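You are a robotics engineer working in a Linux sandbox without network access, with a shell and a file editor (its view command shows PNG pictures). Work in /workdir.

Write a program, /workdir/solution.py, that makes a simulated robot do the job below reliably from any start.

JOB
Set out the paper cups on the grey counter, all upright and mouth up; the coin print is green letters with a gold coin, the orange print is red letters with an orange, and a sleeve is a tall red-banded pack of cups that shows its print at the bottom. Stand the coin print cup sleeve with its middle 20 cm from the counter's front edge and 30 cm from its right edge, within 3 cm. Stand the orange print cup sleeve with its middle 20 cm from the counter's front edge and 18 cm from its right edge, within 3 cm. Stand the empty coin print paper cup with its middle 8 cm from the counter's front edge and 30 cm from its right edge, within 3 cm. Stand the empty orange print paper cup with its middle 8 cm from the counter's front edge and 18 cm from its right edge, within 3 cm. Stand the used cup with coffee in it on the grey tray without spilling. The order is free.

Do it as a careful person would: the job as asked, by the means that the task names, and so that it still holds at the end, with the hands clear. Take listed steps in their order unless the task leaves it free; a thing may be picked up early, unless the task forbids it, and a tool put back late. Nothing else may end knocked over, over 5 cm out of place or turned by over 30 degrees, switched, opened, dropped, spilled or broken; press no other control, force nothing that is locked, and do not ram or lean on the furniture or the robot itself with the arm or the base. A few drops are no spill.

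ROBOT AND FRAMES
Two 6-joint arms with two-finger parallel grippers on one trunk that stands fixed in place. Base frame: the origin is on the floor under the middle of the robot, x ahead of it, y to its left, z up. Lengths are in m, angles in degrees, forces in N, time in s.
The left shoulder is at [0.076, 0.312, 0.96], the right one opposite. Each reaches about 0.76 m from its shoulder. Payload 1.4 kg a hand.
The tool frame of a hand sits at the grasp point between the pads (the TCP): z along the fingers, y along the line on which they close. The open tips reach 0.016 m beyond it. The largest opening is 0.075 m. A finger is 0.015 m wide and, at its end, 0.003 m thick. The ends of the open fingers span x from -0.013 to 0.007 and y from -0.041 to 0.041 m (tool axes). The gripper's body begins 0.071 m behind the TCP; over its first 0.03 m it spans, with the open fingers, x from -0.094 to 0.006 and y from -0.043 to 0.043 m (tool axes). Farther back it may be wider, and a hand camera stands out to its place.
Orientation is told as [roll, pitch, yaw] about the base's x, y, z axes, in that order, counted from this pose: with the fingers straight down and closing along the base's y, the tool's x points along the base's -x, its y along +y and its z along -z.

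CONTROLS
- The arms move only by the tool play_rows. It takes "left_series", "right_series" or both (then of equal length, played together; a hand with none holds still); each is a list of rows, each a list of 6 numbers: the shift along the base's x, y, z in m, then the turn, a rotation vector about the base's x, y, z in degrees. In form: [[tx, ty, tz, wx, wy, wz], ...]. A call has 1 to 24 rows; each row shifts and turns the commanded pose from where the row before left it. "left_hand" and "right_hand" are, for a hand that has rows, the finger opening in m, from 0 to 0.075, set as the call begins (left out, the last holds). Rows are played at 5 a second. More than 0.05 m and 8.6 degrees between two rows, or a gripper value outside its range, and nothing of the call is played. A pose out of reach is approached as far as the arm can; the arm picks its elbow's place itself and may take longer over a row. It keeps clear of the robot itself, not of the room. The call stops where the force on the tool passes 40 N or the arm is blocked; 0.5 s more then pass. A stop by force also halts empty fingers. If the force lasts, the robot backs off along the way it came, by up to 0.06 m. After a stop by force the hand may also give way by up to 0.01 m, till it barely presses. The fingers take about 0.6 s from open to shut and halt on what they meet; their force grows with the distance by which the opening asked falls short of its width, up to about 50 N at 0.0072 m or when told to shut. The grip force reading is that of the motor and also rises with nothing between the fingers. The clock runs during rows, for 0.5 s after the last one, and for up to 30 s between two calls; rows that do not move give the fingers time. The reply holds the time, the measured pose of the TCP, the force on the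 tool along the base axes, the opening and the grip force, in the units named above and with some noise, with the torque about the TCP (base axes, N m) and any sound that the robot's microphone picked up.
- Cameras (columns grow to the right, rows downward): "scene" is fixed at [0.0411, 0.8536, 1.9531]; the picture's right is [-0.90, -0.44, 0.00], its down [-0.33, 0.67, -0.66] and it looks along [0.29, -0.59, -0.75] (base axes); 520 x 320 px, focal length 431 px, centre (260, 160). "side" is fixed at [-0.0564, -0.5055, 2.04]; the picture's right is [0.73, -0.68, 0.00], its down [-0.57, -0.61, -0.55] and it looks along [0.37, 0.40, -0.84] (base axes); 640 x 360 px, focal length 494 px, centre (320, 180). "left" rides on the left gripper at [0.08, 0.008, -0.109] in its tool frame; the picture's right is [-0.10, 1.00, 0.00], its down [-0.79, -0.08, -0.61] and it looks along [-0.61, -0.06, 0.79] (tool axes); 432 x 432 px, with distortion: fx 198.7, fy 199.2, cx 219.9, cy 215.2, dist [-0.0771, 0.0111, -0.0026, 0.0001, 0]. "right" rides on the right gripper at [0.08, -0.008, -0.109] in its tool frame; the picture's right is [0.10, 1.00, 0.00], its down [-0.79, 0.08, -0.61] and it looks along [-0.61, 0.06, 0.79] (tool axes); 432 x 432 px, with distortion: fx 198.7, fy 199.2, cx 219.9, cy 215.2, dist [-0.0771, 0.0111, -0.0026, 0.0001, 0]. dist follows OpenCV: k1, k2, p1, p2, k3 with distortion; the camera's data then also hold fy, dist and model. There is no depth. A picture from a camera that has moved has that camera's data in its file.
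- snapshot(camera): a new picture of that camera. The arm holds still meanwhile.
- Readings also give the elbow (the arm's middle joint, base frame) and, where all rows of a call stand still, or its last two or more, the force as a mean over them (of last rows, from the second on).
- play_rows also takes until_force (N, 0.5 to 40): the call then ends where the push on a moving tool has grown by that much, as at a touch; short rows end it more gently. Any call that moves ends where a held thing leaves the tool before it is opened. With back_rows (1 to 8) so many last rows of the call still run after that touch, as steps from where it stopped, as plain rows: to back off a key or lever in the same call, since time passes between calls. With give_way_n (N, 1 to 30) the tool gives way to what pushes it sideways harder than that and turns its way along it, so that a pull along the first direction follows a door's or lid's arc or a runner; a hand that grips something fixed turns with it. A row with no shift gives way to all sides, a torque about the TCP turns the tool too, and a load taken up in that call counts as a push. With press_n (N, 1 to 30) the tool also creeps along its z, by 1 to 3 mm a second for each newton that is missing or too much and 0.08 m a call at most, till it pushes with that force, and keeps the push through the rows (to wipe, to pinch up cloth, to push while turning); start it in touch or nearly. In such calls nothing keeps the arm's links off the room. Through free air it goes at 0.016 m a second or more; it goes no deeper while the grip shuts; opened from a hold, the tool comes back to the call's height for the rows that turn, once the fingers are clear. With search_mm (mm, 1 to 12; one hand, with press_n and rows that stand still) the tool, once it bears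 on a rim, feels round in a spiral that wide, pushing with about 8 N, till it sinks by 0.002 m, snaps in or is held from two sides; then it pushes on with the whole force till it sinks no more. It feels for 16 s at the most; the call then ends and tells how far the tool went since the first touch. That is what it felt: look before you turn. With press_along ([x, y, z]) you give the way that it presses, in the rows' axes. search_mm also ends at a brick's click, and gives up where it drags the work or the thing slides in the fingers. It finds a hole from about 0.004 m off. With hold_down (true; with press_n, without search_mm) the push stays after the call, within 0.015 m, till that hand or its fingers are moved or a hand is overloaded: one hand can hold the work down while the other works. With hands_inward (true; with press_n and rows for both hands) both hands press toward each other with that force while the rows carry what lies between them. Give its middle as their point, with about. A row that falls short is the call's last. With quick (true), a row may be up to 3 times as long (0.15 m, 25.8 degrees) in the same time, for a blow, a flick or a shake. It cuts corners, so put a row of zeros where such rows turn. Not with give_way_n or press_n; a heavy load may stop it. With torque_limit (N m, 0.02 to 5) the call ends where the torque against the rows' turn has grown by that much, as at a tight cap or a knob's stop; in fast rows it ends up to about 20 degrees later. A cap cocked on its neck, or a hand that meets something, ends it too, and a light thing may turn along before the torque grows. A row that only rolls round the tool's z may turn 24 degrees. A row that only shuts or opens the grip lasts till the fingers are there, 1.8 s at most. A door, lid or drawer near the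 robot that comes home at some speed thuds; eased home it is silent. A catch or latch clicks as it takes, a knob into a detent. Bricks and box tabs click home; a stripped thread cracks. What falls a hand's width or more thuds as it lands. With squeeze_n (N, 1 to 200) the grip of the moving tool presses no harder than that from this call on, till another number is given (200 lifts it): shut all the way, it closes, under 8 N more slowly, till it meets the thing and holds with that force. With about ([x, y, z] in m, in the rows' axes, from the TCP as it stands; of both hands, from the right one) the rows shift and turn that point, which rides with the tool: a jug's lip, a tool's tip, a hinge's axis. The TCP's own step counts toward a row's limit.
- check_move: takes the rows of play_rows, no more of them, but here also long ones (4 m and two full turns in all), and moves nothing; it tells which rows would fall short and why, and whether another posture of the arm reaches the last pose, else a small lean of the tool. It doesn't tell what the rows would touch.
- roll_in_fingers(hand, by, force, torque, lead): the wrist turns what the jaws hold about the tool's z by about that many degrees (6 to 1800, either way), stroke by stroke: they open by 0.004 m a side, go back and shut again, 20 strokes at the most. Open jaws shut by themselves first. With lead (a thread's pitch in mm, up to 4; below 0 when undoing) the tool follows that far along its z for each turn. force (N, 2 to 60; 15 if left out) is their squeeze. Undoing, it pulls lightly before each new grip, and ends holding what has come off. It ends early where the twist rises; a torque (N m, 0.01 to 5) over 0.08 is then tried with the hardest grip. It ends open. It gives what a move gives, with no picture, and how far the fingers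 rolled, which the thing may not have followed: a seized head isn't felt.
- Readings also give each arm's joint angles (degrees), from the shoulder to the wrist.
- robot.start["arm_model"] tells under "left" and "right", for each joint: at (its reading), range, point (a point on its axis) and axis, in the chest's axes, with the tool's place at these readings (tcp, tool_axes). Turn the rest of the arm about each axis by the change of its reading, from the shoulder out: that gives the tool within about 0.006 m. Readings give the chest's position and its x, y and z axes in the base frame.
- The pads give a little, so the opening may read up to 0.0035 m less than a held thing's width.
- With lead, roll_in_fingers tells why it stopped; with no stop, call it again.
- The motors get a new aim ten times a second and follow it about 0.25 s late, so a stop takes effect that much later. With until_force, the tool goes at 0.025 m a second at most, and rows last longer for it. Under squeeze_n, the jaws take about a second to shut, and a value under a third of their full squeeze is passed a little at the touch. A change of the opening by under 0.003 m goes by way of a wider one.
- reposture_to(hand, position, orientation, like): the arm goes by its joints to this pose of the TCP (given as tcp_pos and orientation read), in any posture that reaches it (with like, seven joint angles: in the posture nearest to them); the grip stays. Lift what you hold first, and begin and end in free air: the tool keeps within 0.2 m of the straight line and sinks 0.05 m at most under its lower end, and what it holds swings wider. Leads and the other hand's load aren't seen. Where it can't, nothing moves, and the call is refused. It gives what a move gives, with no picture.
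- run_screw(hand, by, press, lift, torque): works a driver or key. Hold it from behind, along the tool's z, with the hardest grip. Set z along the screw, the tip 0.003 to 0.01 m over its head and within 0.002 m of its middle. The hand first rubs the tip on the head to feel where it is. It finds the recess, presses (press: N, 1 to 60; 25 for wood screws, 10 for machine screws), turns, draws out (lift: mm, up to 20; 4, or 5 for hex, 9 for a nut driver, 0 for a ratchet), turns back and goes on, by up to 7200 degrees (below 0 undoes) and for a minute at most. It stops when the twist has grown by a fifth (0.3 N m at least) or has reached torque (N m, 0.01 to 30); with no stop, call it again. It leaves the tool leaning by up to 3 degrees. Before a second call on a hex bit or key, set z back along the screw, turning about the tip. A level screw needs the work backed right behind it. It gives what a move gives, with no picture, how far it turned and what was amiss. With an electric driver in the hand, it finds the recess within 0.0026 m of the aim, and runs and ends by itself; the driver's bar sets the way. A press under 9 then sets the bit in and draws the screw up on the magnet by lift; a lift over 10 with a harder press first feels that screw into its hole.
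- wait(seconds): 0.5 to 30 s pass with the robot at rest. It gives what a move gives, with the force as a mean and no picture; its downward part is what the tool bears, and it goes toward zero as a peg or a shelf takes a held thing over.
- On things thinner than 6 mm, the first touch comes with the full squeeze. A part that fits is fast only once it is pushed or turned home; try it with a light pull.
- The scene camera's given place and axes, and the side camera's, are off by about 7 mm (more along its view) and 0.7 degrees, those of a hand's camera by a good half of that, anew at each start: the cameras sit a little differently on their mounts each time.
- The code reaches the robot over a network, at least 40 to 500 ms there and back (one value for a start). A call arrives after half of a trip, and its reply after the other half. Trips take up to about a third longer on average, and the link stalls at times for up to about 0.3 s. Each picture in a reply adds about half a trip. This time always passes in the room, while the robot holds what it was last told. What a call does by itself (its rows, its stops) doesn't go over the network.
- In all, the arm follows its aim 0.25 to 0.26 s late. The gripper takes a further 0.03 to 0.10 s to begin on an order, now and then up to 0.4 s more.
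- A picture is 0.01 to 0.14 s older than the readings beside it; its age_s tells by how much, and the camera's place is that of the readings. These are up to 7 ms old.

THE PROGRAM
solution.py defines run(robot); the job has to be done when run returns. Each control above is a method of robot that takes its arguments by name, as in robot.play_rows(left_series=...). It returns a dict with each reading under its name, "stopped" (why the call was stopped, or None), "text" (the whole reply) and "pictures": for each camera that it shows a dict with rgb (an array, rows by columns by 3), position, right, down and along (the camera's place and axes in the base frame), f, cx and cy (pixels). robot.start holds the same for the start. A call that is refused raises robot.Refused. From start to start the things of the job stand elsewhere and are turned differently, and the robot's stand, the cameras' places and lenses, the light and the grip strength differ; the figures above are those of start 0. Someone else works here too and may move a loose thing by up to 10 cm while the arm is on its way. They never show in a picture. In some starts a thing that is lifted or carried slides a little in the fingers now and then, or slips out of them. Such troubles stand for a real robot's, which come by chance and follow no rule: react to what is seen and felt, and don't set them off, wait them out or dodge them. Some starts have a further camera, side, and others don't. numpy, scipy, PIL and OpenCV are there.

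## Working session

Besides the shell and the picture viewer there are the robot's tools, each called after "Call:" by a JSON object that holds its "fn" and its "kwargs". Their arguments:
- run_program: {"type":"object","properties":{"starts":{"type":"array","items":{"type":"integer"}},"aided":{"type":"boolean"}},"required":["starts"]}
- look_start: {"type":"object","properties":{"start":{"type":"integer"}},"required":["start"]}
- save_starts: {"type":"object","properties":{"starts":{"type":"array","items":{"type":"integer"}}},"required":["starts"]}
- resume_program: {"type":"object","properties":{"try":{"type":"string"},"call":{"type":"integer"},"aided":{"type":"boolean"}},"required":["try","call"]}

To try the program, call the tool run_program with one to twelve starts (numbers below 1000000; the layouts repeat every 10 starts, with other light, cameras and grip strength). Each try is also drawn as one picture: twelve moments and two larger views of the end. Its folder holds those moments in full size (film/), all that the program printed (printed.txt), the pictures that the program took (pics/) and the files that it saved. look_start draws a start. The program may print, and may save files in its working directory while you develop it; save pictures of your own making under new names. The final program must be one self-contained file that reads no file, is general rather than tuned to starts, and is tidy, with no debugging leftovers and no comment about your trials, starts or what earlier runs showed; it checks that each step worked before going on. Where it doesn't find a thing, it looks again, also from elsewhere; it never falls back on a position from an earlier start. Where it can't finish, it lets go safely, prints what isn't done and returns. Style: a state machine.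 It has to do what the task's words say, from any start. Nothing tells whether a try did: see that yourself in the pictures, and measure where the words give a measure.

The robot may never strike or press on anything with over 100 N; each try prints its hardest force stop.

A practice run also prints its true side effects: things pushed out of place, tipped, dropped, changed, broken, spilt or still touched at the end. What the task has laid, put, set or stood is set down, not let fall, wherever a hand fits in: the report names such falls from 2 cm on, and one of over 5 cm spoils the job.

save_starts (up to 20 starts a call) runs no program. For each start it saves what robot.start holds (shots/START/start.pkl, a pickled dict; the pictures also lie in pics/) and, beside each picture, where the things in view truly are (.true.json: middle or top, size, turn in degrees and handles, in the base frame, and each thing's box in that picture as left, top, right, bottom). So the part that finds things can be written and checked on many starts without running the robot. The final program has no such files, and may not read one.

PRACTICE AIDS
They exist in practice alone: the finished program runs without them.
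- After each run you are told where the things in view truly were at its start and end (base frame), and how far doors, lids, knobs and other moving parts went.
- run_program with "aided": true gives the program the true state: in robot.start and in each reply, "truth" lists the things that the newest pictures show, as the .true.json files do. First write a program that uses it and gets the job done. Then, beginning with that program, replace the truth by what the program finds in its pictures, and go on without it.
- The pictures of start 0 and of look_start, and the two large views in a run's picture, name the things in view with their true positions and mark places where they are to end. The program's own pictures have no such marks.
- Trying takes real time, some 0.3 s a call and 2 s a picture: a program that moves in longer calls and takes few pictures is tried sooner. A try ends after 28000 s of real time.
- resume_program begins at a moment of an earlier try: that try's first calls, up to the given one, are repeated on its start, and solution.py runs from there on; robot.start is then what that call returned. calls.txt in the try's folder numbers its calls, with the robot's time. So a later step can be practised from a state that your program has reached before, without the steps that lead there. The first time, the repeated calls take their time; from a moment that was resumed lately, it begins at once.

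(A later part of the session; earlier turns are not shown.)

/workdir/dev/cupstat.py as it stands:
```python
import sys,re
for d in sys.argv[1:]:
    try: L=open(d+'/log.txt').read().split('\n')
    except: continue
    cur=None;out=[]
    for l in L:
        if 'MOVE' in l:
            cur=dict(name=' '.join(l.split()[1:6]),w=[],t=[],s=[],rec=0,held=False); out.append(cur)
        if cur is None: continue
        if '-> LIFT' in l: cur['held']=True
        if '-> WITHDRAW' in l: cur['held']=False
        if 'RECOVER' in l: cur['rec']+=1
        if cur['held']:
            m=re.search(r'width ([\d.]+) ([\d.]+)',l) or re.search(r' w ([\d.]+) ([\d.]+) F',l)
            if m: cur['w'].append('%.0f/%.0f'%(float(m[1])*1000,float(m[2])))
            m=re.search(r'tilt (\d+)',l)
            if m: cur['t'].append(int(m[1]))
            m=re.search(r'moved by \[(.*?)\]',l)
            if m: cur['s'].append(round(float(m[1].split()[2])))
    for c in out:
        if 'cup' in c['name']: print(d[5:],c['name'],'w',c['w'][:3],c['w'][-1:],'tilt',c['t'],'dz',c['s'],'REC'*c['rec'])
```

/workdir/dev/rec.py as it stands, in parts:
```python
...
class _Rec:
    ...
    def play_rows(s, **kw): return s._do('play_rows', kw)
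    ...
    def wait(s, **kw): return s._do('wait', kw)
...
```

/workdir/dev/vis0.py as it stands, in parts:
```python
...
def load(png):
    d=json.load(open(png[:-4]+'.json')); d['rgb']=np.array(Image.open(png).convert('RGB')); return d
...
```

```bash
cd /workdir && grep -n "MOVE\|FAULT\|!!" runs/027_start64/log.txt; n=$(grep -n "FAULT slip used" runs/027_start64/log.txt | head -1| cut -d: -f1); sed -n "$((n-12)),$((n+70))p" runs/027_start64/log.txt | grep -v weak | cut -c1-170
```

```text
24:   MOVE coin cup left dip 45 head [-15. -15.] to [ 0.382 -0.128] n 8 cost 2.9
98:   MOVE used cup left dip 32 head [ -7.5 -37.5] to [0.562 0.185] n 13 cost 11.2
141:   FAULT slip used cup
170:   MOVE used cup left dip 45 head [  0. -45.] to [0.517 0.183] n 7 cost 8.6
217:   MOVE coin sleeve right dip 13 head [ 0. 75.] to [ 0.503 -0.131] n 16 cost 12.0
274:   FAULT slip coin sleeve
275:   FAULT regrip
325:   MOVE coin sleeve right dip 18 head [ 0. 75.] to [ 0.502 -0.131] n 14 cost 11.1
435:   MOVE used cup left dip 32 head [-52.5 -52.5] to [0.517 0.183] n 5 cost 18.1
511:   MOVE orange cup right dip 32 head [15.  37.5] to [ 0.383 -0.251] n 21 cost 22.7
605:   MOVE orange sleeve right dip 8 head [45. 60.] to [ 0.503 -0.25 ] n 13 cost 18.1
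      target err [0.5 0.9] z 38.5 tilt 0 miss 
   held: moved by [ 1.7 -0.2 -1.2] foot z 37.7 clear 0.90
== -> CARRY t=113.7 call 81 real 331
      leg off [ 0.9  0.5 -1.9] w 0.0597
   look #44 left stray [-0.5 -0.6 -0.3] [ 0.   0.3 -0.1] os:0.84/0.79 oc:1.00/0.73 counter:0.19/0.87
   look #45 scene stray [-0.1  0.1 -0. ] [ 0.  0. -0.] os:0.93/0.76 cs:1.00/0.75 cc:0.60/0.67 oc:1.00/0.80 counter:0.78/0.87
      target err [6.3 2.8] z 36.5 tilt 0 miss 
   held: moved by [-2.1 -0.3  1.8] foot z 37.8 clear 0.97
== -> CARRY t=117.2 call 84 real 341
      leg off [-0.4 -0.   0.2] w 0.0597
   FAULT slip used cup
== -> RELEASE t=123.6 call 87 real 366
   width 0.0747 0.3
== -> WITHDRAW t=125.7 call 88 real 370
   width 0.0747 0.2
   line l off [1.7 1.9 1.7] [ 0.1 -0.5  0.1] lead [-0.3 -0.1 -0.1  0.1  0.2 -0.1] w 0.0747 0.1 F [4.7, -2.3, 0.2]
   line l off [-1.9  1.7 -1.4] [0.3 0.3 0.4] lead [-0.4 -0.  -0.2 -0.1  0.1 -0.1] w 0.0747 0.1 F [5.0, -2.4, 0.2]
   line l off [-0.9 -0.7 -0. ] [-0.   0.2  0.4] lead [-0.2  0.1 -0.3 -0.2 -0.2  0.1] w 0.0747 0.0 F [3.1, -1.9, 1.4]
   look #46 left stray [-2.6 -0.9 -5.3] [-0.6 -0.3  0.3] os:0.73/0.75 cs:0.61/0.73 uc:1.00/0.59 oc:0.90/0.72 counter:0.29/0.86
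   look #47 scene stray [ 0.1  0.1 -0. ] [ 0. -0. -0.] os:0.93/0.76 cs:1.00/0.76 cc:0.82/0.71 uc:0.42/0.46 oc:1.00/0.81 counter:0.86/0.87
      target err [-4.  31.9] z 36.5 tilt 0 miss [-51.4  23.5  42.8]
== -> RETREAT t=130.8 call 93 real 387
   width 0.0747 0.0
== -> PLAN t=135.5 call 94 real 416
   look #48 left stray [-1.3 -0.9  1.5] [-0.5 -0.9 -0.1] os:1.00/0.76 cs:0.92/0.75 uc:1.00/0.50 oc:1.00/0.76
   look #49 right stray [-0.9  0.2  0.4] [ 0.1 -0.1  0.1] os:1.00/0.77 cs:0.89/0.76 cc:1.00/0.81 uc:1.00/0.44 oc:1.00/0.73 counter:0.90/0.87
   look #50 scene stray [ 0.1 -0.1  0. ] [-0. -0. -0.] os:0.93/0.75 cs:1.00/0.76 cc:1.00/0.78 uc:1.00/0.46 oc:1.00/0.80 counter:0.94/0.87
   margin 0.018
== -> REACH t=135.5 call 97 real 426
     orange sleeve  [ 0.695 -0.316] [0.391 0.114] [0.    0.463] 0.02 err [ 4.5 -2. ] z -0.0 tilt 0
     coin sleeve    [ 0.739 -0.076] [0.436 0.354] [0.081 0.028] 0.03 err [ 4.1 -0.8] z 0.5 tilt 0
     coin cup       [ 0.383 -0.13 ] [0.08  0.301] [0.514 0.134] 0.00 err [ 3.2 -0.8] z -0.5 tilt 0
     used cup       [0.556 0.087] [0.253 0.518] [0.    0.492] 0.61 err [ 16.8 -18.6] z 10.5 tilt 22
     orange cup     [ 0.698 -0.195] [0.395 0.235] [0.    0.437] 0.01 err [ 5.4 -2.3] z -0.5 tilt 0
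     tray [0.56  0.23  0.035] counter [ 0.304 -0.431  0.003] [array([ 0.8,  0.9, -0.7,  3.4, -0.6,  5.3]), array([ 0.3,  0.5, -1. ,  0.4, -0.8, -0.4])]
   MOVE used cup left dip 45 head [  0. -45.] to [0.517 0.183] n 7 cost 8.6
   look #51 left stray [ 1.3 -1.6 -0.2] [-0.3 -0.3  0.2] os:0.68/0.79 cs:0.90/0.77 uc:1.00/0.46 oc:1.00/0.81
   look #52 scene stray [ 0.1 -0.1 -0. ] [-0. -0.  0.] os:0.93/0.76 cs:1.00/0.76 cc:0.65/0.71 uc:1.00/0.55 oc:1.00/0.78 counter:0.69/0.87
      target err [ 16.3 -17.8] z 10.5 tilt 22 miss [-145.8  128.6  155.9]
   look #53 left stray [-0.7  1.1 -2.8] [-0.4 -0.5  0.2] os:1.00/0.77 cs:0.36/0.74 uc:1.00/0.36 oc:1.00/0.80
   look #54 scene stray [ 0.1 -0.1 -0.1] [-0. -0. -0.] os:0.93/0.76 cs:1.00/0.76 uc:0.94/0.58 oc:1.00/0.78 counter:0.56/0.87
      target err [ 16.4 -17.9] z 10.5 tilt 22 miss [-76.   -2.1  85.8]
      leg off [-0.8 -2.7 -0.5] w 0.0746
   line l off [-0.7 -2.7 -0.6] [-0.3 -0.3  0.2] lead [-0.4  0.3 -0.5  0.4  0.3 -0. ] w 0.0746 0.0 F [-0.9, -0.9, 1.4]
== -> APPROACH t=148.0 call 104 real 464
   look #55 left stray [ 0.1 -0.3  1.9] [ 0.1 -0.1 -0.1] os:1.00/0.78 cs:0.15/0.85 uc:0.92/0.36 oc:1.00/0.80
   look #56 scene stray [-0. -0. -0.] [0. 0. 0.] os:0.93/0.76 cs:1.00/0.75 cc:0.13/0.86 uc:0.65/0.79 oc:1.00/0.79 counter:0.70/0.87
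      target err [ 11.5 -12.8] z 10.5 tilt 22 miss [-54.9  -9.2  16.3]
== -> WITHDRAW t=148.0 call 106 real 473
   width 0.0746 0.0
   line l off [-0.4  0.   0.2] [ 0.1  0.1 -0.1] lead [-0.3  0.2 -0.4  0.2  0.3 -0.1] w 0.0746 0.1 F [0.8, -2.0, 0.4]
   line l off [-1.2 -0.5 -1.7] [ 0.1  0.1 -0.2] lead [-0.2  0.2 -0.6  0.3  0.3 -0.1] w 0.0746 0.0 F [1.2, -0.3, -2.7]
   line l off [-0.4  0.4  0.2] [ 0.3 -0.1  0.2] lead [-0.2  0.3 -0.6  0.3  0.  -0. ] w 0.0746 0.0 F [7.1, -4.2, 0.6]
   look #57 left stray [ 1.8  0.5 -0.8] [-0.  -0.2  0.2] os:1.00/0.79 cs:0.15/0.85 uc:0.97/0.39 oc:1.00/0.80
   look #58 scene stray [ 0.1 -0.1 -0. ] [ 0. -0. -0.] os:0.93/0.75 cs:1.00/0.76 uc:0.69/0.76 oc:1.00/0.80 counter:0.70/0.87
      target err [ 10.6 -12.1] z 10.5 tilt 22 miss [-57.8  -8.6  14.7]
== -> RETREAT t=152.2 call 111 real 506
   width 0.0746 0.0
== -> PLAN t=157.0 call 112 real 525
   look #59 left stray [-0.9 -0.1  1.2] [-0.4 -1.  -0.1] os:1.00/0.75 cs:0.94/0.74 uc:1.00/0.48 oc:1.00/0.79
   look #60 right stray [-0.2  1.  -0.5] [-0.1 -0.2 -0. ] os:1.00/0.77 cs:0.89/0.74 cc:1.00/0.81 uc:1.00/0.48 oc:1.00/0.71 counter:0.90/0.87
   look #61 scene stray [ 0.1 -0.1  0.1] [-0. -0. -0.] os:0.93/0.75 cs:1.00/0.76 cc:1.00/0.77 uc:1.00/0.73 oc:1.00/0.79 counter:0.94/0.87
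   margin 0.014
== -> REACH t=157.0 call 115 real 535
     orange sleeve  [ 0.694 -0.316] [0.391 0.114] [0.    0.463] 0.02 err [ 4.5 -2.3] z -0.0 tilt 0
```

```bash
cd /workdir && grep -n "MOVE\|FAULT\|!!" runs/027_start65/log.txt | cut -c1-170; 
```

```text
24:   MOVE coin cup right dip 45 head [45. 45.] to [ 0.385 -0.129] n 7 cost 3.0
59:   FAULT slip coin cup
60:   FAULT regrip
92:   MOVE coin cup right dip 45 head [-7.5 -7.5] to [ 0.387 -0.129] n 6 cost 2.3
168:   MOVE used cup left dip 32 head [ -7.5 -52.5] to [0.615 0.165] n 13 cost 16.1
277:   MOVE orange cup right dip 21 head [-22.5   7.5] to [ 0.386 -0.25 ] n 19 cost 18.2
305:   !! call 163 heard crack stopped stopped in row 5 (right hand): the held thing left the tool; the commanded pose is now the measured one
342:   MOVE orange cup right dip 21 head [-30.    7.5] to [ 0.386 -0.251] n 19 cost 23.6
378:   !! call 197 heard None stopped stopped in row 7 (right hand): the held thing left the tool; the commanded pose is now the measured one
407:   MOVE orange cup right dip 32 head [-15.  15.] to [ 0.385 -0.252] n 19 cost 17.5
443:   !! call 226 heard None stopped stopped in row 7 (right hand): the held thing left the tool; the commanded pose is now the measured one
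472:   MOVE orange cup right dip 32 head [-7.5 22.5] to [ 0.385 -0.251] n 19 cost 22.9
523:   MOVE orange cup right dip 21 head [-7.5  7.5] to [ 0.385 -0.251] n 19 cost 23.0
574:   MOVE orange cup right dip 32 head [ 0. 15.] to [ 0.385 -0.252] n 19 cost 26.8
614:   !! call 300 heard None stopped stopped in row 6 (right hand): the held thing left the tool; the commanded pose is now the measured one
641:   MOVE orange cup right dip 21 head [7.5 7.5] to [ 0.384 -0.252] n 20 cost 23.4
677:   !! call 329 heard None stopped stopped in row 7 (right hand): the held thing left the tool; the commanded pose is now the measured one
706:   MOVE orange cup right dip 32 head [ 7.5 15. ] to [ 0.385 -0.252] n 20 cost 23.9
742:   !! call 358 heard None stopped stopped in row 7 (right hand): the held thing left the tool; the commanded pose is now the measured one
771:   MOVE orange cup right dip 21 head [0.  7.5] to [ 0.385 -0.252] n 20 cost 28.8
822:   MOVE orange cup right dip 32 head [ 7.5 15. ] to [ 0.385 -0.252] n 19 cost 29.6
858:   !! call 408 heard None stopped stopped in row 7 (right hand): the held thing left the tool; the commanded pose is now the measured one
887:   MOVE orange cup right dip 21 head [7.5 7.5] to [ 0.384 -0.252] n 20 cost 35.2
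923:   !! call 437 heard None stopped stopped in row 7 (right hand): the held thing left the tool; the commanded pose is now the measured one
929:   !! call 441 heard None stopped stopped in row 1 (right hand): the held thing left the tool; the commanded pose is now the measured one
960:   MOVE orange cup right dip 32 head [15. 15.] to [ 0.384 -0.252] n 19 cost 29.4
996:   !! call 471 heard None stopped stopped in row 7 (right hand): the held thing left the tool; the commanded pose is now the measured one
1025:   MOVE orange cup right dip 21 head [15.   7.5] to [ 0.383 -0.253] n 20 cost 34.5
1063:   !! call 500 heard None stopped stopped in row 7 (right hand): the held thing left the tool; the commanded pose is now the measured one
1092:   MOVE orange cup right dip 21 head [15.   7.5] to [ 0.383 -0.253] n 20 cost 43.1
1128:   !! call 529 heard None stopped stopped in row 6 (right hand): the held thing left the tool; the commanded pose is now the measured one
1157:   MOVE orange cup right dip 32 head [15. 15.] to [ 0.383 -0.253] n 20 cost 38.9
1189:   !! call 559 heard None stopped stopped in row 5 (right hand): the held thing left the tool; the commanded pose is now the measured one
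```

```bash
cd /workdir && sed -n "277,341p" runs/027_start65/log.txt | grep -v weak | cut -c1-170; python3 - <<'E'
import pickle
st,calls=pickle.load(open('runs/027_start65/rec.pkl','rb'))
for i,(n,kw,r) in enumerate(calls[158:172],159):
    if n!='snapshot': print(i,n,{k:v for k,v in kw.items() if 'series' not in k},r['time_s'],r.get('right_gripper_width'),r.get('right_grasp_force'),r.get('right_tcp_pos'),r.get('heard'))
E
python3 dev/cupstat.py runs/01[2359]* runs/02[0167]* | grep "dip 21" | cut -c1-170;  python3 dev/cupstat.py runs/027* | cut -c1-170 | grep -v "dip 21"
```

```text
   MOVE orange cup right dip 21 head [-22.5   7.5] to [ 0.386 -0.25 ] n 19 cost 18.2
   look #76 right stray [ 0.2  0.7 -1.3] [ 0.2  0.1 -0.1] os:1.00/0.80 cs:1.00/0.82 oc:1.00/0.82 counter:0.16/0.87
   look #77 scene stray [-0.   0.  -0.1] [0. 0. 0.] os:0.59/0.74 cs:0.38/0.67 uc:1.00/0.84 counter:0.35/0.87
      target err [ 5.6 -1.5] z -0.5 tilt 0 miss [-149.4 -146.2  186.9]
   look #78 right stray [ 0.1  0.8 -1.9] [-0.2  0.1 -0.3] os:0.80/0.78 cs:0.86/0.78 oc:1.00/0.81 counter:0.12/0.87
   look #79 scene stray [ 0.1  0.  -0. ] [-0.  0.  0.] os:1.00/0.74 cs:0.35/0.74 uc:1.00/0.84 oc:0.55/0.84 counter:0.36/0.87
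      target err [ 5.5 -1.5] z -0.5 tilt 0 miss [-74.6   0.7  85.9]
      leg off [-0.3 -0.1 -0.2] w 0.0746
   line r off [-0.4 -0.2 -0.3] [-0.  -0.2 -0.4] lead [ 0.   0.1 -0.6  0.2  0.1  0.1] w 0.0746 0.1 F [0.3, 1.2, 3.7]
== -> APPROACH t=199.6 call 151 real 549
   look #80 right stray [-0.8  2.7  0.1] [ 0.1  0.2 -0.1] os:0.51/0.82 cs:0.64/0.80 oc:1.00/0.84 counter:0.11/0.86
   look #81 scene stray [ 0.1 -0.1 -0. ] [-0. -0. -0.] os:1.00/0.74 cs:0.56/0.72 uc:1.00/0.84 oc:0.47/0.86 counter:0.35/0.87
      target err [ 6.5 -1.9] z -0.5 tilt 0 miss [-63.2   1.3  13.7]
   line r off [ 0.8  0.2 -0.4] [ 0.1 -0.1 -0. ] lead [ 0.  -0.  -0.5  0.3  0.   0. ] w 0.0746 0.0 F [-6.3, -0.8, 0.2]
   look #82 right stray [-1.3  2.5 -0.5] [ 0.1  0.6 -0.1] os:0.54/0.80 cs:0.63/0.77 oc:1.00/0.82
   look #83 scene stray [ 0.1 -0.  -0. ] [-0. -0.  0.] os:1.00/0.74 cs:0.52/0.72 uc:1.00/0.84 oc:0.21/0.87 counter:0.36/0.87
      target err [ 5.9 -1.8] z -0.5 tilt 0 miss [-39.2  -0.   -0.9]
   line r off [-0.3 -0.5  0.1] [-0.2  0.1 -0.1] lead [ 0.  -0.  -0.5  0.2  0.2  0.1] w 0.0746 0.0 F [-5.2, -1.7, -0.8]
   line r off [0.5 0.1 0.9] [ 0.  -0.   0.2] lead [ 0.1  0.  -0.5  0.2 -0.   0.1] w 0.0746 0.0 F [-6.1, -2.2, 0.3]
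   line r off [ 0.3 -0.1  0.7] [0.1 0.  0.2] lead [ 0.1  0.1 -0.5  0.2 -0.2  0.2] w 0.0746 0.0 F [-11.2, -3.2, -0.5]
== -> ALIGN t=208.6 call 159 real 573
   width 0.0746 0.0
   look #84 right stray [-1.4  2.5 -0.7] [ 0.1  0.3 -0.1] os:0.67/0.82 cs:0.48/0.75 oc:0.79/0.83
   look #85 scene stray [ 0.1 -0.  -0. ] [-0. -0.  0.] os:0.93/0.76 cs:0.42/0.69 uc:1.00/0.84 counter:0.41/0.87
      target err [ 6.1 -1.5] z -0.5 tilt 0 miss [ 0.  -0.3  0.4]
== -> GRASP t=208.6 call 161 real 576
== -> LIFT t=212.5 call 162 real 585
   width 0.0595 14.1
   !! call 163 heard crack stopped stopped in row 5 (right hand): the held thing left the tool; the commanded pose is now the measured one
   look #86 right stray [-0.8  0.2 -1.1] [ 0.   0.3 -0.2] os:0.74/0.80 cs:0.51/0.72
   look #87 scene stray [0.1 0.  0. ] [-0. -0.  0.] os:0.93/0.76 cs:0.30/0.70 uc:1.00/0.84 counter:0.40/0.87
      target err [6.9 1.1] z 1.5 tilt 2 miss 
   held: moved by [  1.6  -1.5 -14.2] foot z 0.9 clear 0.85
== -> SET_DOWN t=216.7 call 166 real 601
   line r off [-0.7  0.7 -1.3] [-0.   0.3 -0. ] lead [ 0.1 -0.1 -0.3 -0.  -0.1  0.1] w 0.0519 2.6 F [-7.2, -3.3, -2.1]
   line r off [-0.5  0.1  4.6] [ 0.2 -0.5  0.1] lead [ 0.   0.3 -0.5  0.2 -0.2  0.1] w 0.0519 2.2 F [0.2, 0.3, 1.3]
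   line r off [ 2.2 -0.9  3.5] [-0.  -0.6 -0.5] lead [ 0.1  0.2 -0.2  0.3  0.1  0.1] w 0.0519 3.1 F [-12.3, -3.3, -0.4]
== -> RELEASE t=222.7 call 169 real 617
   width 0.0519 3.1
== -> WITHDRAW t=225.0 call 170 real 622
   width 0.0751 0.0
   line r off [0.6 1.2 1.7] [ 0.1 -0.4 -0.1] lead [ 0.1 -0.  -0.2  0.3 -0.1  0.1] w 0.0751 0.0 F [12.4, 3.8, -0.1]
   line r off [-0.4 -0.2 -0.1] [0.2 0.  0. ] lead [ 0.1  0.1 -0.4  0.3 -0.1  0. ] w 0.0751 0.0 F [9.9, 3.1, 0.8]
   line r off [0.9 1.9 0.2] [ 0.1 -0.1 -0. ] lead [ 0.  -0.2  0.   0.2 -0.1 -0. ] w 0.0751 0.0 F [5.5, 1.4, -0.2]
   look #88 right stray [ 0.5  0.  -0.6] [-0.1  0.3 -0.4] os:0.57/0.79 cs:0.68/0.79 oc:1.00/0.53 counter:0.10/0.87
   look #89 scene stray [ 0.2 -0.1  0.1] [-0. -0. -0.] os:1.00/0.74 cs:0.50/0.71 uc:1.00/0.84 oc:0.40/0.78 counter:0.35/0.87
      target err [10.1  1.5] z -0.5 tilt 1 miss [-56.9   0.4  25.7]
== -> RETREAT t=230.6 call 175 real 636
   width 0.0751 0.0
== -> PLAN t=236.1 call 176 real 645
   look #90 left stray [-0.4  0.9  1.1] [-0.4 -0.5  0. ] os:0.67/0.77 cs:1.00/0.76 uc:1.00/0.82 oc:1.00/0.58
   look #91 right stray [-0.6  0.2  0.1] [ 0.1 -0.6  0.2] os:1.00/0.78 cs:1.00/0.74 cc:1.00/0.85 uc:0.58/0.65 oc:1.00/0.61 counter:0.47/0.87
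   look #92 scene stray [-0.  -0.   0.2] [-0. -0. -0.] os:1.00/0.74 cs:1.00/0.75 cc:0.60/0.79 uc:1.00/0.84 oc:1.00/0.68 counter:0.41/0.87
   margin 0.018
== -> REACH t=236.1 call 179 real 652
     orange sleeve  [ 0.655 -0.306] [0.349 0.126] [0.    0.212] 0.01 err [ 4.5 -2.6] z -0.0 tilt 0
     coin sleeve    [ 0.715 -0.062] [0.409 0.37 ] [0.097 0.015] 0.00 err [ 6. -2.] z 0.5 tilt 0
     coin cup       [ 0.386 -0.13 ] [0.08  0.301] [0.512 0.128] 0.01 err [ 5.  -2.6] z -0.5 tilt 0
     used cup       [0.617 0.164] [0.31  0.595] [0.    0.658] 0.45 err [ 7.6 -0.5] z 3.5 tilt 0
     orange cup     [ 0.676 -0.197] [0.371 0.235] [0.    0.659] 0.00 err [ 9.3 -0.2] z -0.5 tilt 1
     tray [0.66 0.21 0.  ] counter [ 0.305 -0.431 -0.003] [array([ 0. ,  1.6, -2.2, -1.3,  0.1,  2. ]), array([ 0.4,  0.3, -1.2, -6.2, -2.4,  0.4])]
159 play_rows {} 208.6 0.0746 0.0 [0.6833, -0.2035, 0.935] None
162 play_rows {'right_hand': 0.052, 'squeeze_n': 4} 212.5 0.0595 14.1 [0.6848, -0.2032, 0.9373] None
163 play_rows {} 215.0 0.0527 3.5 [0.6849, -0.2014, 0.9507] crack
164 wait {'seconds': 1.0} 216.7 0.0519 3.4 [0.6849, -0.2016, 0.9509] None
167 play_rows {} 219.3 0.0519 2.6 [0.6815, -0.199, 0.9602] None
168 play_rows {} 221.6 0.0519 2.2 [0.6808, -0.1987, 0.9509] None
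169 play_rows {} 222.7 0.0519 3.1 [0.683, -0.2007, 0.9499] None
170 play_rows {'right_hand': 0.075} 225.0 0.0751 0.0 [0.6831, -0.1988, 0.9488] None
171 play_rows {} 227.1 0.0751 0.0 [0.6772, -0.1951, 0.9505] None
172 play_rows {} 228.9 0.0751 0.0 [0.6586, -0.1893, 0.9538] None
013_start22 orange cup right dip 21 w ['61/3', '61/3'] ['61/3'] tilt [0, 1] dz [0, -1] 
013_start25 orange cup right dip 21 w [] [] tilt [] dz [] 
013_start25 orange cup right dip 21 w ['63/2', '63/2'] ['63/2'] tilt [1, 1] dz [0, 0] 
015_start25 orange cup right dip 21 w ['64/2', '64/2'] ['64/2'] tilt [1, 1, 0, 1, 1, 1] dz [0, 0, 0, 1, 1, 1] 
015_start35 orange cup right dip 21 w ['62/3', '62/3'] ['62/3'] tilt [1, 0, 0, 1, 1, 0] dz [0, 1, 1, 1, 1, 1] 
015_start36 orange cup left dip 21 w ['62/3', '62/3'] ['62/3'] tilt [1, 1, 0, 0, 0, 0] dz [0, -2, -1, -2, -2, -1] 
019_start32 orange cup right dip 21 w ['63/2', '63/2'] ['63/2'] tilt [0, 0, 0, 1, 0] dz [-1, 0, -1, 0, 0] 
019_start36 orange cup left dip 21 w ['62/4', '62/3'] ['62/3'] tilt [1, 1, 1, 1, 0, 1] dz [0, -2, -1, -2, -2, -2] 
019_start36 coin cup left dip 21 w [] [] tilt [] dz [] 
019_start36 coin cup left dip 21 w [] [] tilt [] dz [] 
019_start36 coin cup left dip 21 w [] [] tilt [] dz [] 
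020_start47 orange cup right dip 21 w ['62/2', '62/3'] ['62/3'] tilt [0, 1, 0, 0, 1, 1] dz [0, 1, 1, 0, 1, 0] 
021_start45 orange cup right dip 21 w ['61/3', '61/4'] ['61/4'] tilt [1, 1, 1, 0, 1, 1] dz [0, 0, -1, 1, 0, 0] 
026_start52 orange cup right dip 21 w ['61/3', '61/4', '61/3'] ['61/4'] tilt [0, 1, 1, 1, 0, 1] dz [-1, 5, 0, 2, 0, 0] 
026_start55 orange cup right dip 21 w ['60/4', '60/4', '60/4'] ['60/4'] tilt [0, 0, 0, 1, 1, 0] dz [-1, 0, -1, 0, 1, -1] 
027_start65 orange cup right dip 21 w ['60/14', '52/3', '52/2'] ['52/3'] tilt [2] dz [-14] 
027_start65 orange cup right dip 21 w [] [] tilt [] dz [] 
027_start65 orange cup right dip 21 w [] [] tilt [] dz [] 
027_start65 orange cup right dip 21 w [] [] tilt [] dz [] 
027_start65 orange cup right dip 21 w [] [] tilt [] dz [] 
027_start65 orange cup right dip 21 w [] [] tilt [] dz [] 
027_start65 orange cup right dip 21 w [] [] tilt [] dz [] 
027_start65 orange cup right dip 21 w [] [] tilt [] dz [] 
027_start64 coin cup left dip 45 w ['59/3', '59/3', '59/3'] ['59/3'] tilt [1, 1, 1] dz [-1, 1, 1] 
027_start64 used cup left dip 32 w ['60/4', '60/3', '75/0'] ['75/0'] tilt [0, 0] dz [-1, 2] 
027_start64 used cup left dip 45 w [] [] tilt [] dz [] 
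027_start64 used cup left dip 32 w [] [] tilt [] dz [] 
027_start64 orange cup right dip 32 w ['60/3', '60/3', '60/3'] ['60/2'] tilt [0, 1, 1, 1, 1, 1] dz [1, 0, 0, 0, 0, 0] 
027_start65 coin cup right dip 45 w ['57/4', '57/5', '62/3'] ['62/4'] tilt [0, 0] dz [-3, -19] 
027_start65 coin cup right dip 45 w ['60/3', '60/3', '60/4'] ['60/4'] tilt [0, 0, 1] dz [0, -1, 0] 
027_start65 used cup left dip 32 w ['60/4', '60/3', '60/4'] ['61/3'] tilt [1, 2, 2, 3] dz [-2, -5, 0, 0, 0] 
027_start65 orange cup right dip 32 w [] [] tilt [] dz [] 
027_start65 orange cup right dip 32 w [] [] tilt [] dz [] 
027_start65 orange cup right dip 32 w [] [] tilt [] dz [] 
027_start65 orange cup right dip 32 w [] [] tilt [] dz [] 
027_start65 orange cup right dip 32 w [] [] tilt [] dz [] 
027_start65 orange cup right dip 32 w [] [] tilt [] dz [] 
027_start65 orange cup right dip 32 w [] [] tilt [] dz [] 
027_start66 orange cup left dip 32 w ['60/3', '60/4', '60/4'] ['60/4'] tilt [1, 1, 1, 1, 1, 0] dz [0, 1, -1, 1, 0, 1] 
027_start66 coin cup left dip 45 w ['59/3', '59/3', '59/3'] ['59/3'] tilt [1, 1, 1] dz [0, -1, 2] 
027_start66 used cup left dip 45 w ['59/3', '58/10', '57/6'] ['57/6'] tilt [5, 5] dz [-12, 0] REC
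027_start66 used cup left dip 60 w ['59/3', '59/3', '59/3'] ['59/4'] tilt [0, 0, 0] dz [1, -2, 2, 0] 
027_start67 coin cup right dip 45 w ['59/4', '59/4', '59/4'] ['59/4'] tilt [1, 1, 1] dz [0, 0, -2] 
027_start67 used cup left dip 45 w ['60/3', '60/3', '60/3'] ['60/3'] tilt [0, 1, 1] dz [0, 1, 1, 1] 
027_start67 orange cup right dip 32 w ['58/4', '58/5', '58/4'] ['58/4'] tilt [0, 0, 1, 1, 2, 2] dz [1, -1, 0, -1, 0, -1] 
027_start68 coin cup left dip 45 w ['59/3', '59/3', '58/5'] ['58/5'] tilt [0, 0] dz [-2, -20] 
027_start68 coin cup right dip 45 w ['58/2', '58/3', '58/3'] ['58/3'] tilt [1, 0] dz [1, 1] 
027_start68 used cup left dip 45 w ['60/4', '60/4', '60/3'] ['60/3'] tilt [0, 0, 0, 0] dz [0, -1, -1, -1, -1] 
027_start68 orange cup right dip 45 w ['59/3', '59/3', '62/3'] ['62/2'] tilt [0, 0, 1] dz [0, 0, -18] 
027_start68 orange cup right dip 32 w ['60/3', '60/3', '60/4'] ['60/3'] tilt [0, 0, 1] dz [0, 0, 0] 
027_start69 coin cup right dip 45 w ['58/4', '58/4', '58/4'] ['58/4'] tilt [1, 1, 0] dz [-1, -1, 2] 
027_start69 used cup left dip 45 w ['60/4', '60/4', '60/3'] ['60/4'] tilt [1, 1, 1] dz [-1, 0, 0, 1] 
027_start69 orange cup right dip 32 w ['60/3', '60/3', '61/4'] ['61/4'] tilt [0, 0, 0] dz [0, 0, -20] 
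027_start69 orange cup right dip 45 w ['59/3', '59/3', '59/3'] ['59/2'] tilt [1, 1, 1] dz [0, 0, 0] 
```

```bash
cd /workdir && grep -n "" runs/027_start65/calls.txt | sed -n "158,166p" | cut -c1-160; cat > solution.py <<'E'
def run(robot):
    def f(w, **k):
        r = robot.play_rows(right_series=[[0.0]*6]*7, right_hand=w, **k)
        return r
    for sq, w in [(200,.062),(200,.060),(200,.058),(200,.057),(200,.056),(200,.055),(200,.054),(200,.053),(200,.052),(200,.051),(200,.05)]:
        r = f(w, squeeze_n=sq); r2 = robot.wait(seconds=1.0)
        print(sq, w, r['right_gripper_width'], r['right_grasp_force'], r2['right_gripper_width'], r2['right_grasp_force'], r.get('heard'), r2.get('heard'), r['stopped'])
        f(0.075)
        if r.get('heard') or r2.get('heard'): break
E
```

```text
158:158 207.1 s play_rows
159:159 208.6 s play_rows
160:160 208.8 s snapshot
161:161 209.0 s snapshot
162:162 212.5 s play_rows
163:163 215.0 s play_rows
164:164 216.7 s wait
165:165 216.9 s snapshot
166:166 217.2 s snapshot
```

Call:
{"fn": "resume_program", "kwargs": {"try": "027_start65", "call": 161}}

```text
start 65: the program ran to its end; ended at 220 s after 6 calls; force stops 0; side effects: cup broken; picture: runs/028_start65/film.png
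truly, at the start (base frame, m): 
truly, at the end (base frame, m): orange print paper cup middle [0.609, 0.164, 0.943], turned -133.0 degrees; tray top [0.656, 0.21, 0.904], turned 0.0 degrees; orange print paper cup middle [0.67, -0.198, 0.939], turned 120.0 degrees; service counter top [0.43, 0.34, 0.9], turned -90.0 degrees; coin print paper cup middle [0.381, -0.127, 0.939], turned -167.0 degrees; coin print cup sleeve middle [0.709, -0.06, 1.002], turned 17.0 degrees; orange print cup sleeve middle [0.65, -0.303, 1.005], turned 1.0 degrees; rubber stamp middle [0.836, -0.19, 0.939], turned -90.0 degrees; ink pad middle [0.816, -0.32, 0.908], turned -90.0 degrees; light switch rocker middle [0.901, -0.25, 1.293], turned to 7.0 degrees (shut -7.0, open 7.0); sorting tray middle [0.656, 0.21, 0.911], turned 0.0 degrees; microfibre cloth middle [0.46, 0.569, 0.903], its own corners [[0.295, 0.739, 0.903], [0.293, 0.415, 0.904], [0.616, 0.407, 0.903], [0.618, 0.729, 0.905]], 100% lying open
truly, parts that move: right stock cupboard door turns from 0 (shut) to 108 (open) degrees: 0 at the start, 0 to 0 on the way, 0 at the end; light switch rocker turns from -7 (shut) to 7 (open) degrees: 7 at the start, 7 to 7 on the way, 7 at the end
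200 0.062 0.0621 2.7 0.0621 2.5 None None stopped in row 5 (right hand): the held thing left the tool; the commanded pose is now the measured one
200 0.06 0.0606 0.9 0.0604 1.3 crack None stopped in row 3 (right hand): the held thing left the tool; the commanded pose is now the measured one
```

```bash
cd /workdir; cat > solution.py <<'E'
def run(robot):
    def f(w, **k):
        return robot.play_rows(right_series=[[0.0]*6]*7, right_hand=w, **k)
    for sq, w, n in [(3,.061,8),(4,.061,8),(4,.059,10),(4,.057,10),(3,.045,10),(4,.052,14),(5,.052,14)]:
        out = []
        for k in range(n):
            r = f(w, squeeze_n=sq); r2 = robot.wait(seconds=0.6)
            out.append('%.1f/%.0f>%.1f/%.1f%s' % (1000*r['right_gripper_width'], r['right_grasp_force'], 1000*r2['right_gripper_width'], r2['right_grasp_force'], '!' * bool(r['stopped'])))
            r3 = f(0.075)
            if r.get('heard') or r2.get('heard') or r3.get('heard'):
                print(sq, w, *out, 'CRACK'); return
        print(sq, w, *out)
E
```

```text
(no output)
```

Call:
{"fn": "resume_program", "kwargs": {"try": "027_start65", "call": 161}}

```text
start 65: the program ran to its end; ended at 661 s after 222 calls; force stops 0; side effects: none; picture: runs/029_start65/film.png
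truly, at the start (base frame, m): 
truly, at the end (base frame, m): orange print paper cup middle [0.609, 0.164, 0.943], turned -133.0 degrees; tray top [0.656, 0.21, 0.904], turned 0.0 degrees; orange print paper cup middle [0.673, -0.201, 0.939], turned 115.0 degrees; service counter top [0.43, 0.34, 0.9], turned -90.0 degrees; coin print paper cup middle [0.381, -0.127, 0.939], turned -167.0 degrees; coin print cup sleeve middle [0.709, -0.06, 1.002], turned 17.0 degrees; orange print cup sleeve middle [0.65, -0.303, 1.005], turned 1.0 degrees; rubber stamp middle [0.836, -0.19, 0.939], turned -90.0 degrees; ink pad middle [0.816, -0.32, 0.908], turned -90.0 degrees; sorting tray middle [0.656, 0.21, 0.911], turned 0.0 degrees; light switch rocker middle [0.901, -0.25, 1.293], turned to 7.0 degrees (shut -7.0, open 7.0); microfibre cloth middle [0.46, 0.569, 0.903], its own corners [[0.295, 0.739, 0.903], [0.293, 0.415, 0.904], [0.616, 0.407, 0.903], [0.618, 0.729, 0.905]], 100% lying open
truly, parts that move: light switch rocker turns from -7 (shut) to 7 (open) degrees: 7 at the start, 7 to 7 on the way, 7 at the end
3 0.061 61.0/3>61.2/3.9 61.3/3>61.3/3.9 61.0/4>61.0/4.2 64.6/2>64.6/2.1 62.9/3>62.9/3.1 64.2/3>64.2/2.2 61.1/3>61.1/3.2 61.3/3>61.4/3.0
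4 0.061 62.1/3>62.1/3.2 62.4/2>62.4/2.9 62.2/3>62.3/3.0 62.1/3>62.1/3.3 62.0/2>62.0/3.0 62.1/3>62.1/3.4 62.4/3>62.4/3.3 61.9/3>61.9/3.4
4 0.059 62.2/3>62.0/2.9 62.0/3>62.2/2.6 62.3/3>62.4/2.7 62.1/3>62.1/2.9 62.1/3>62.1/2.7 62.0/2>62.0/2.6 61.9/3>61.9/2.9 62.2/2>62.4/2.7 62.3/3>62.3/3.1 62.1/3>62.1/2.4
4 0.057 62.0/3>62.0/3.2 62.3/2>62.3/3.0 62.1/3>62.1/3.1 62.3/3>62.3/2.7 62.2/3>62.2/3.1 62.2/3>62.3/3.2 62.1/3>62.1/3.0 61.9/3>62.3/2.9 62.1/3>62.1/2.1 62.1/2>62.0/2.3
3 0.045 61.2/4>61.2/3.5 63.3/2>63.3/3.1 63.8/9>60.6/3.6 62.5/3>62.5/2.8 61.2/3>61.3/2.9 61.6/4>61.6/3.7 61.4/3>61.4/3.9 61.5/3>61.5/3.2 62.3/3>62.3/3.1 61.2/3>61.2/3.5
4 0.052 61.7/2>61.7/2.8 62.2/3>62.2/3.0 60.1/4>60.1/4.2 61.9/2>61.9/3.2 62.2/3>62.5/3.4 62.0/2>62.0/2.7 62.2/3>62.2/3.5 61.7/3>62.2/2.6 62.3/3>62.3/2.4 62.5/3>62.5/3.2 62.1/3>62.4/2.9 62.4/3>62.5/2.9 62.1/3>62.1/3.1 62.2/3>62.2/2.9
5 0.052 59.2/8>58.8/5.7 61.5/3>61.6/3.4 61.2/3>61.2/3.1 60.6/4>60.6/4.1 60.3/4>60.3/4.2 60.1/4>60.1/4.2 60.0/4>60.0/3.8 60.2/4>60.2/3.9 60.0/5>60.0/3.8 58.4/5>58.4/5.2 61.1/3>61.1/3.5 59.1/5>59.1/4.7 61.1/3>61.3/3.1 58.8/5>58.7/5.3
```

```bash
cd /workdir && sed -n "425,510p" runs/027_start64/log.txt | cut -c1-170; tail -22 runs/027_start64/log.txt | cut -c1-170
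```

```text
   look #104 right stray [-0.3 -0.1 -0.1] [ 0.1 -0.5 -0.2] os:1.00/0.78 cs:0.89/0.76 cc:1.00/0.79 uc:1.00/0.55 oc:1.00/0.77 counter:0.90/0.86
   look #105 scene stray [ 0.1 -0.   0.1] [-0. -0. -0.] os:0.93/0.76 cs:1.00/0.74 cc:1.00/0.78 uc:1.00/0.77 oc:1.00/0.78 counter:0.94/0.87
   margin 0.014
== -> REACH t=276.8 call 202 real 853
     orange sleeve  [ 0.694 -0.316] [0.391 0.114] [0.    0.463] 0.02 err [ 4.1 -1.5] z -0.0 tilt 0
     coin sleeve    [ 0.504 -0.128] [0.202 0.302] [0.081 0.028] 0.03 err [ 1.9 -0.1] z 0.5 tilt 0
     coin cup       [ 0.382 -0.13 ] [0.08  0.301] [0.514 0.134] 0.00 err [ 1.7 -0.8] z -0.5 tilt 0
     used cup       [0.544 0.104] [0.242 0.534] [0.    0.492] 0.61 err [ 4.5 -2.4] z 10.5 tilt 22
     orange cup     [ 0.698 -0.195] [0.395 0.234] [0.    0.437] 0.01 err [ 4.9 -2.2] z -0.5 tilt 0
     tray [0.56  0.23  0.035] counter [ 0.303 -0.431  0.004] [array([ 1. ,  1. , -1.1,  3.5, -0.7,  5.4]), array([ 0. ,  1.1, -2.3,  1.4, -0.8, -1. ])]
   MOVE used cup left dip 32 head [-52.5 -52.5] to [0.517 0.183] n 5 cost 18.1
      weak/shifted used cup q 0.62 sight 2.00 [1.5 3. ]
      weak/shifted used cup q 0.62 sight 2.00 [1.5 3. ]
   look #106 left stray [-0.7  0.5 -0.3] [-0.6  0.4  0.5] os:0.63/0.74 cs:1.00/0.73 cc:1.00/0.84 uc:1.00/0.44 oc:1.00/0.77
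   look #107 scene stray [ 0.1 -0.1  0.1] [-0. -0. -0.] os:0.93/0.75 cs:1.00/0.74 cc:1.00/0.75 uc:1.00/0.80 oc:1.00/0.79 counter:0.89/0.87
      target err [ 4.6 -2.4] z 10.5 tilt 22 miss [-183.9  -24.7  147.8]
      weak/shifted used cup q 0.41 sight 1.00 [ 1.5 -3. ]
      weak/shifted used cup q 0.41 sight 1.00 [ 1.5 -3. ]
   look #108 left stray [ 0.   0.8 -2. ] [-0.6  0.9  0.4] os:0.67/0.78 cs:0.70/0.77 cc:1.00/0.84 uc:1.00/0.44 oc:0.58/0.77 counter:0.36/0.86
   look #109 scene stray [-0.1  0.   0. ] [-0.  0. -0.] os:0.93/0.76 cs:1.00/0.74 cc:1.00/0.76 oc:1.00/0.79 counter:0.91/0.87
      target  miss [-73.6  -2.1  88.5]
      leg off [-1.9 -0.8  0.8] w 0.0746
   line l off [-0.5 -2.   0.9] [ 0.1  0.6 -0.2] lead [-0.2  0.2  0.  -0.3  0.2 -0.2] w 0.0746 0.0 F [1.4, 1.1, 1.7]
== -> APPROACH t=287.8 call 209 real 869
      weak/shifted used cup q 0.66 sight 1.21 [-3.  3.]
      weak/shifted used cup q 0.66 sight 1.21 [-3.  3.]
   look #110 left stray [ 1.2  0.4 -0.9] [-0.5  0.9  0.1] os:0.52/0.75 cs:0.39/0.82 cc:1.00/0.83 uc:1.00/0.58 counter:0.33/0.87
   look #111 scene stray [-0.  -0.1  0.1] [-0. -0. -0.] os:0.93/0.74 cs:1.00/0.75 cc:1.00/0.77 uc:0.21/0.57 oc:1.00/0.79 counter:0.94/0.87
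      target  miss [-55.8   1.4  14. ]
   line l off [ 0.   0.2 -2.4] [0.3 0.3 0.2] lead [-0.2 -0.   0.1 -0.4 -0.  -0.2] w 0.0747 0.2 F [1.3, 1.2, 2.3]
      weak/shifted used cup q 0.46 sight 1.00 [ 0. -3.]
      weak/shifted used cup q 0.46 sight 1.00 [ 0. -3.]
   look #112 left stray [0.3 1.7 0.8] [-0.2  0.6  0.3] os:0.14/0.69 cs:0.37/0.63 cc:1.00/0.79 uc:1.00/0.56 counter:0.25/0.87
   look #113 scene stray [-0.  -0.1  0.1] [-0. -0. -0.] os:0.93/0.76 cs:1.00/0.75 cc:1.00/0.76 uc:0.15/0.63 oc:1.00/0.80 counter:0.94/0.87
      target  miss [-39.8   0.4  -0.6]
   line l off [0.3 2.7 1.8] [-0.  -0.4  0.4] lead [-0.6  0.   0.3  0.  -0.5 -0.3] w 0.0747 1.1 F [-1.2, 2.0, 1.1]
   line l off [-1.9 -2.  -0.1] [0.2 0.2 0.2] lead [-0.5  0.4 -0.1 -0.  -0.8 -0.2] w 0.0747 0.2 F [-4.5, 1.6, 0.1]
   line l off [ 1.  -1.3 -1.4] [-0.2  0.2 -0.3] lead [-0.4  0.2 -0.1  0.1 -0.6 -0.1] w 0.0747 0.3 F [-4.3, 1.8, -0.7]
== -> ALIGN t=298.1 call 218 real 905
   width 0.0747 0.3
      weak/shifted used cup q 0.60 sight 0.74 [0. 0.]
      weak/shifted used cup q 0.60 sight 0.74 [0. 0.]
   look #114 left stray [ 1.5  0.5 -1.5] [-0.4  0.5  0.1] cs:0.41/0.66 cc:0.69/0.81 uc:0.76/0.56 counter:0.19/0.86
   look #115 scene stray [-0.  0.  0.] [-0.  0. -0.] os:0.93/0.76 cs:1.00/0.74 cc:1.00/0.75 oc:1.00/0.80 counter:0.93/0.87
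      target  miss [ 4.  -4.5 -3.8]
   line l off [ 1.8 -1.3 -1.2] [-0.1  0.2 -0.2] lead [-0.3  0.   0.1  0.  -0.6 -0. ] w 0.0747 0.0 F [1.8, -0.8, -1.4]
      weak/shifted used cup q 0.53 sight 0.76 [0. 0.]
      weak/shifted used cup q 0.53 sight 0.76 [0. 0.]
   look #116 left stray [-0.1 -0.1 -2.2] [-0.2  0.5 -0.1] cs:0.41/0.80 cc:0.71/0.83 uc:0.76/0.60 counter:0.17/0.87
   look #117 scene stray [-0.   0.   0.1] [-0. -0. -0.] os:0.93/0.76 cs:1.00/0.74 cc:1.00/0.75 oc:1.00/0.80 counter:0.93/0.87
      target  miss [ 2.3 -4.  -2. ]
   line l off [-0.9 -0.4 -2. ] [ 0.2  0.5 -0.1] lead [-0.3 -0.1  0.1 -0.3 -0.6 -0.1] w 0.0747 0.1 F [-3.6, 0.1, -3.4]
      weak/shifted used cup q 0.55 sight 0.82 [-3. -3.]
      weak/shifted used cup q 0.55 sight 0.82 [-3. -3.]
   look #118 left stray [-0.8  0.9  1. ] [0.1 0.3 0. ] cs:0.43/0.76 cc:0.73/0.83 uc:0.82/0.53 counter:0.16/0.87
   look #119 scene stray [-0.  -0.   0.1] [-0. -0. -0.] os:0.93/0.76 cs:1.00/0.74 cc:1.00/0.76 oc:1.00/0.80 counter:0.93/0.87
      target  miss [-10.8   4.2   1.3]
   line l off [0.8 2.6 4.2] [-0.1 -0.9  0.3] lead [-0.4  0.1  0.2  0.1 -0.7 -0.1] w 0.0747 0.5 F [-1.8, 2.4, -0.4]
== -> WITHDRAW t=306.1 call 227 real 921
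   width 0.0747 0.5
   line l off [-0.2  1.1 -1.4] [-0.2 -0.1  0. ] lead [-0.5 -0.  -0.   0.4 -0.5 -0.1] w 0.0747 0.0 F [4.4, -0.9, 0.6]
   line l off [ 0.4 -4.9 -1.6] [-0.2  0.6 -0.6] lead [-0.3  0.  -0.1  0.2 -0.3 -0. ] w 0.0746 0.1 F [4.4, -1.9, 0.2]
   line l off [-1.2 -4.9 -1.4] [-0.3  0.8 -0.4] lead [-0.2  0.2 -0.4 -0.1 -0.   0.1] w 0.0746 0.1 F [4.3, -1.4, 1.8]
      weak/shifted used cup q 0.09 sight 1.26 [-1.5 -1.5]
      weak/shifted used cup q 0.09 sight 1.26 [-1.5 -1.5]
   look #120 left stray [-0.6  0.3  4.3] [ 0.4  0.4 -0.1] os:0.59/0.65 cs:0.41/0.81 cc:1.00/0.81 uc:1.00/0.49 counter:0.34/0.77
   look #121 scene stray [-0.   0.   0.1] [-0. -0. -0.] os:0.93/0.75 cs:1.00/0.74 cc:1.00/0.77 uc:0.24/0.07 oc:1.00/0.80 counter:0.94/0.87
   SHIFT inf
      target  miss [-60.   -1.7  18.1]
== -> RETREAT t=311.4 call 232 real 953
   width 0.0746 0.1
== -> PLAN t=316.1 call 233 real 965
      weak/shifted used cup q 0.31 sight 3.00 [-1.5  1.5]
      weak/shifted used cup q 0.31 sight 3.00 [-1.5  1.5]
   look #122 left stray [-1.6 -0.4  0.1] [-0.5 -0.7  0.1] os:0.20/0.82 cs:1.00/0.76 uc:1.00/0.55 oc:1.00/0.78
   look #123 right stray [-0.3 -0.8 -0.6] [ 0.3 -0.6 -0.2] os:1.00/0.77 cs:0.89/0.78 cc:1.00/0.79 uc:0.50/0.57 oc:1.00/0.76 counter:0.90/0.87
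   look #124 scene stray [0.1 0.  0. ] [-0. -0.  0.] os:0.93/0.76 cs:1.00/0.73 cc:1.00/0.78 uc:1.00/0.64 oc:1.00/0.80 counter:0.94/0.87
   SHIFT 0.042520583250938646
   margin 0.014
== -> REACH t=316.1 call 236 real 988
     orange sleeve  [ 0.695 -0.315] [0.392 0.114] [0.    0.463] 0.02 err [ 4.6 -1.3] z -0.0 tilt 0
     coin sleeve    [ 0.504 -0.128] [0.202 0.302] [0.081 0.028] 0.03 err [ 2.  -0.2] z 0.5 tilt 0
     coin cup       [ 0.382 -0.13 ] [0.08  0.301] [0.514 0.134] 0.00 err [ 1.9 -1. ] z -0.5 tilt 0
     used cup       [0.511 0.133] [0.21  0.563] [0.    0.492] 0.61 err [-13.1  17.2] z -4.5 tilt 83
     orange cup     [ 0.698 -0.195] [0.396 0.234] [0.    0.437] 0.01 err [ 5.4 -2.1] z -0.5 tilt 0
     tray [0.56  0.23  0.035] counter [ 0.304 -0.431  0.005] [array([ 0.9,  1.1, -1.5,  4. , -0.6,  5. ]), array([ 0.1,  1.1, -2.4,  1.5, -0.8, -1. ])]
   width 0.0752 0.1
   line r off [-0.5  0.6  0.8] [-0.2 -0.3 -0.3] lead [ 0.2 -0.4  0.1  0.7 -0.3 -0.3] w 0.0752 0.0 F [-1.1, -0.6, 2.4]
   line r off [ 0.9  1.8 -2.3] [0.1 0.7 0.1] lead [ 0.1 -0.4  0.1  0.1 -0.2 -0.1] w 0.0752 0.0 F [0.2, 2.1, -3.3]
   line r off [1.5 1.9 0.6] [-0.1  0.4  0.1] lead [-0.1 -0.3  0.2 -0.3  0.  -0.1] w 0.0752 0.1 F [-1.4, 3.8, -0.7]
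   look #172 right stray [-0.3  0.8  0.2] [ 0.1 -0.   0. ] os:1.00/0.79 cs:0.36/0.70 uc:0.50/0.42 oc:0.53/0.79
   look #173 scene stray [-0.   0.1 -0.1] [ 0. -0. -0.] os:0.37/0.69 cs:1.00/0.77 cc:1.00/0.78 uc:1.00/0.68 oc:0.84/0.77 counter:0.78/0.87
      target err [ 2.9 -2.1] z -0.0 tilt 0 miss [-53.7 -16.9  13.5]
== -> RETREAT t=422.2 call 327 real 1544
   width 0.0752 0.1
== -> PLAN t=427.1 call 328 real 1555
      weak/shifted used cup q 0.83 sight 2.50 [-3. -3.]
      weak/shifted used cup q 0.83 sight 2.50 [-3. -3.]
   look #174 left stray [-0.4 -1.4  0.7] [-0.5 -0.4 -0. ] os:0.38/0.75 cs:1.00/0.76 uc:1.00/0.52
   look #175 right stray [ 0.  -1.3  0.9] [ 0.3 -0.4 -0.1] os:0.67/0.74 cs:0.89/0.77 cc:1.00/0.81 uc:0.50/0.60 oc:1.00/0.85 counter:0.90/0.87
   look #176 scene stray [ 0.  0. -0.] [ 0. -0. -0.] os:0.52/0.72 cs:1.00/0.76 cc:1.00/0.78 uc:1.00/0.68 oc:0.84/0.72 counter:0.89/0.87
== -> END t=427.1 call 331 real 1577
     orange sleeve  [ 0.501 -0.249] [0.198 0.181] [0.    0.463] 0.02 err [ 2.9 -1. ] z -0.0 tilt 0
     coin sleeve    [ 0.504 -0.128] [0.202 0.301] [0.081 0.028] 0.03 err [ 1.8 -0.3] z 0.5 tilt 0
     coin cup       [ 0.382 -0.13 ] [0.08 0.3 ] [0.514 0.134] 0.00 err [ 2.2 -0.9] z -0.5 tilt 0
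     used cup       [0.51  0.133] [0.209 0.562] [0.    0.492] 0.61 err [-14.   16.9] z -4.5 tilt 83
     orange cup     [ 0.381 -0.25 ] [0.078 0.18 ] [0.    0.437] 0.01 err [ 2.7 -1. ] z -0.5 tilt 0
     tray [0.56  0.23  0.035] counter [ 0.304 -0.431  0.005] [array([ 0.9,  1.1, -1.5,  4. , -0.6,  5. ]), array([ 0.2,  0.8, -2. ,  1.5, -0.8, -0.8])]
```

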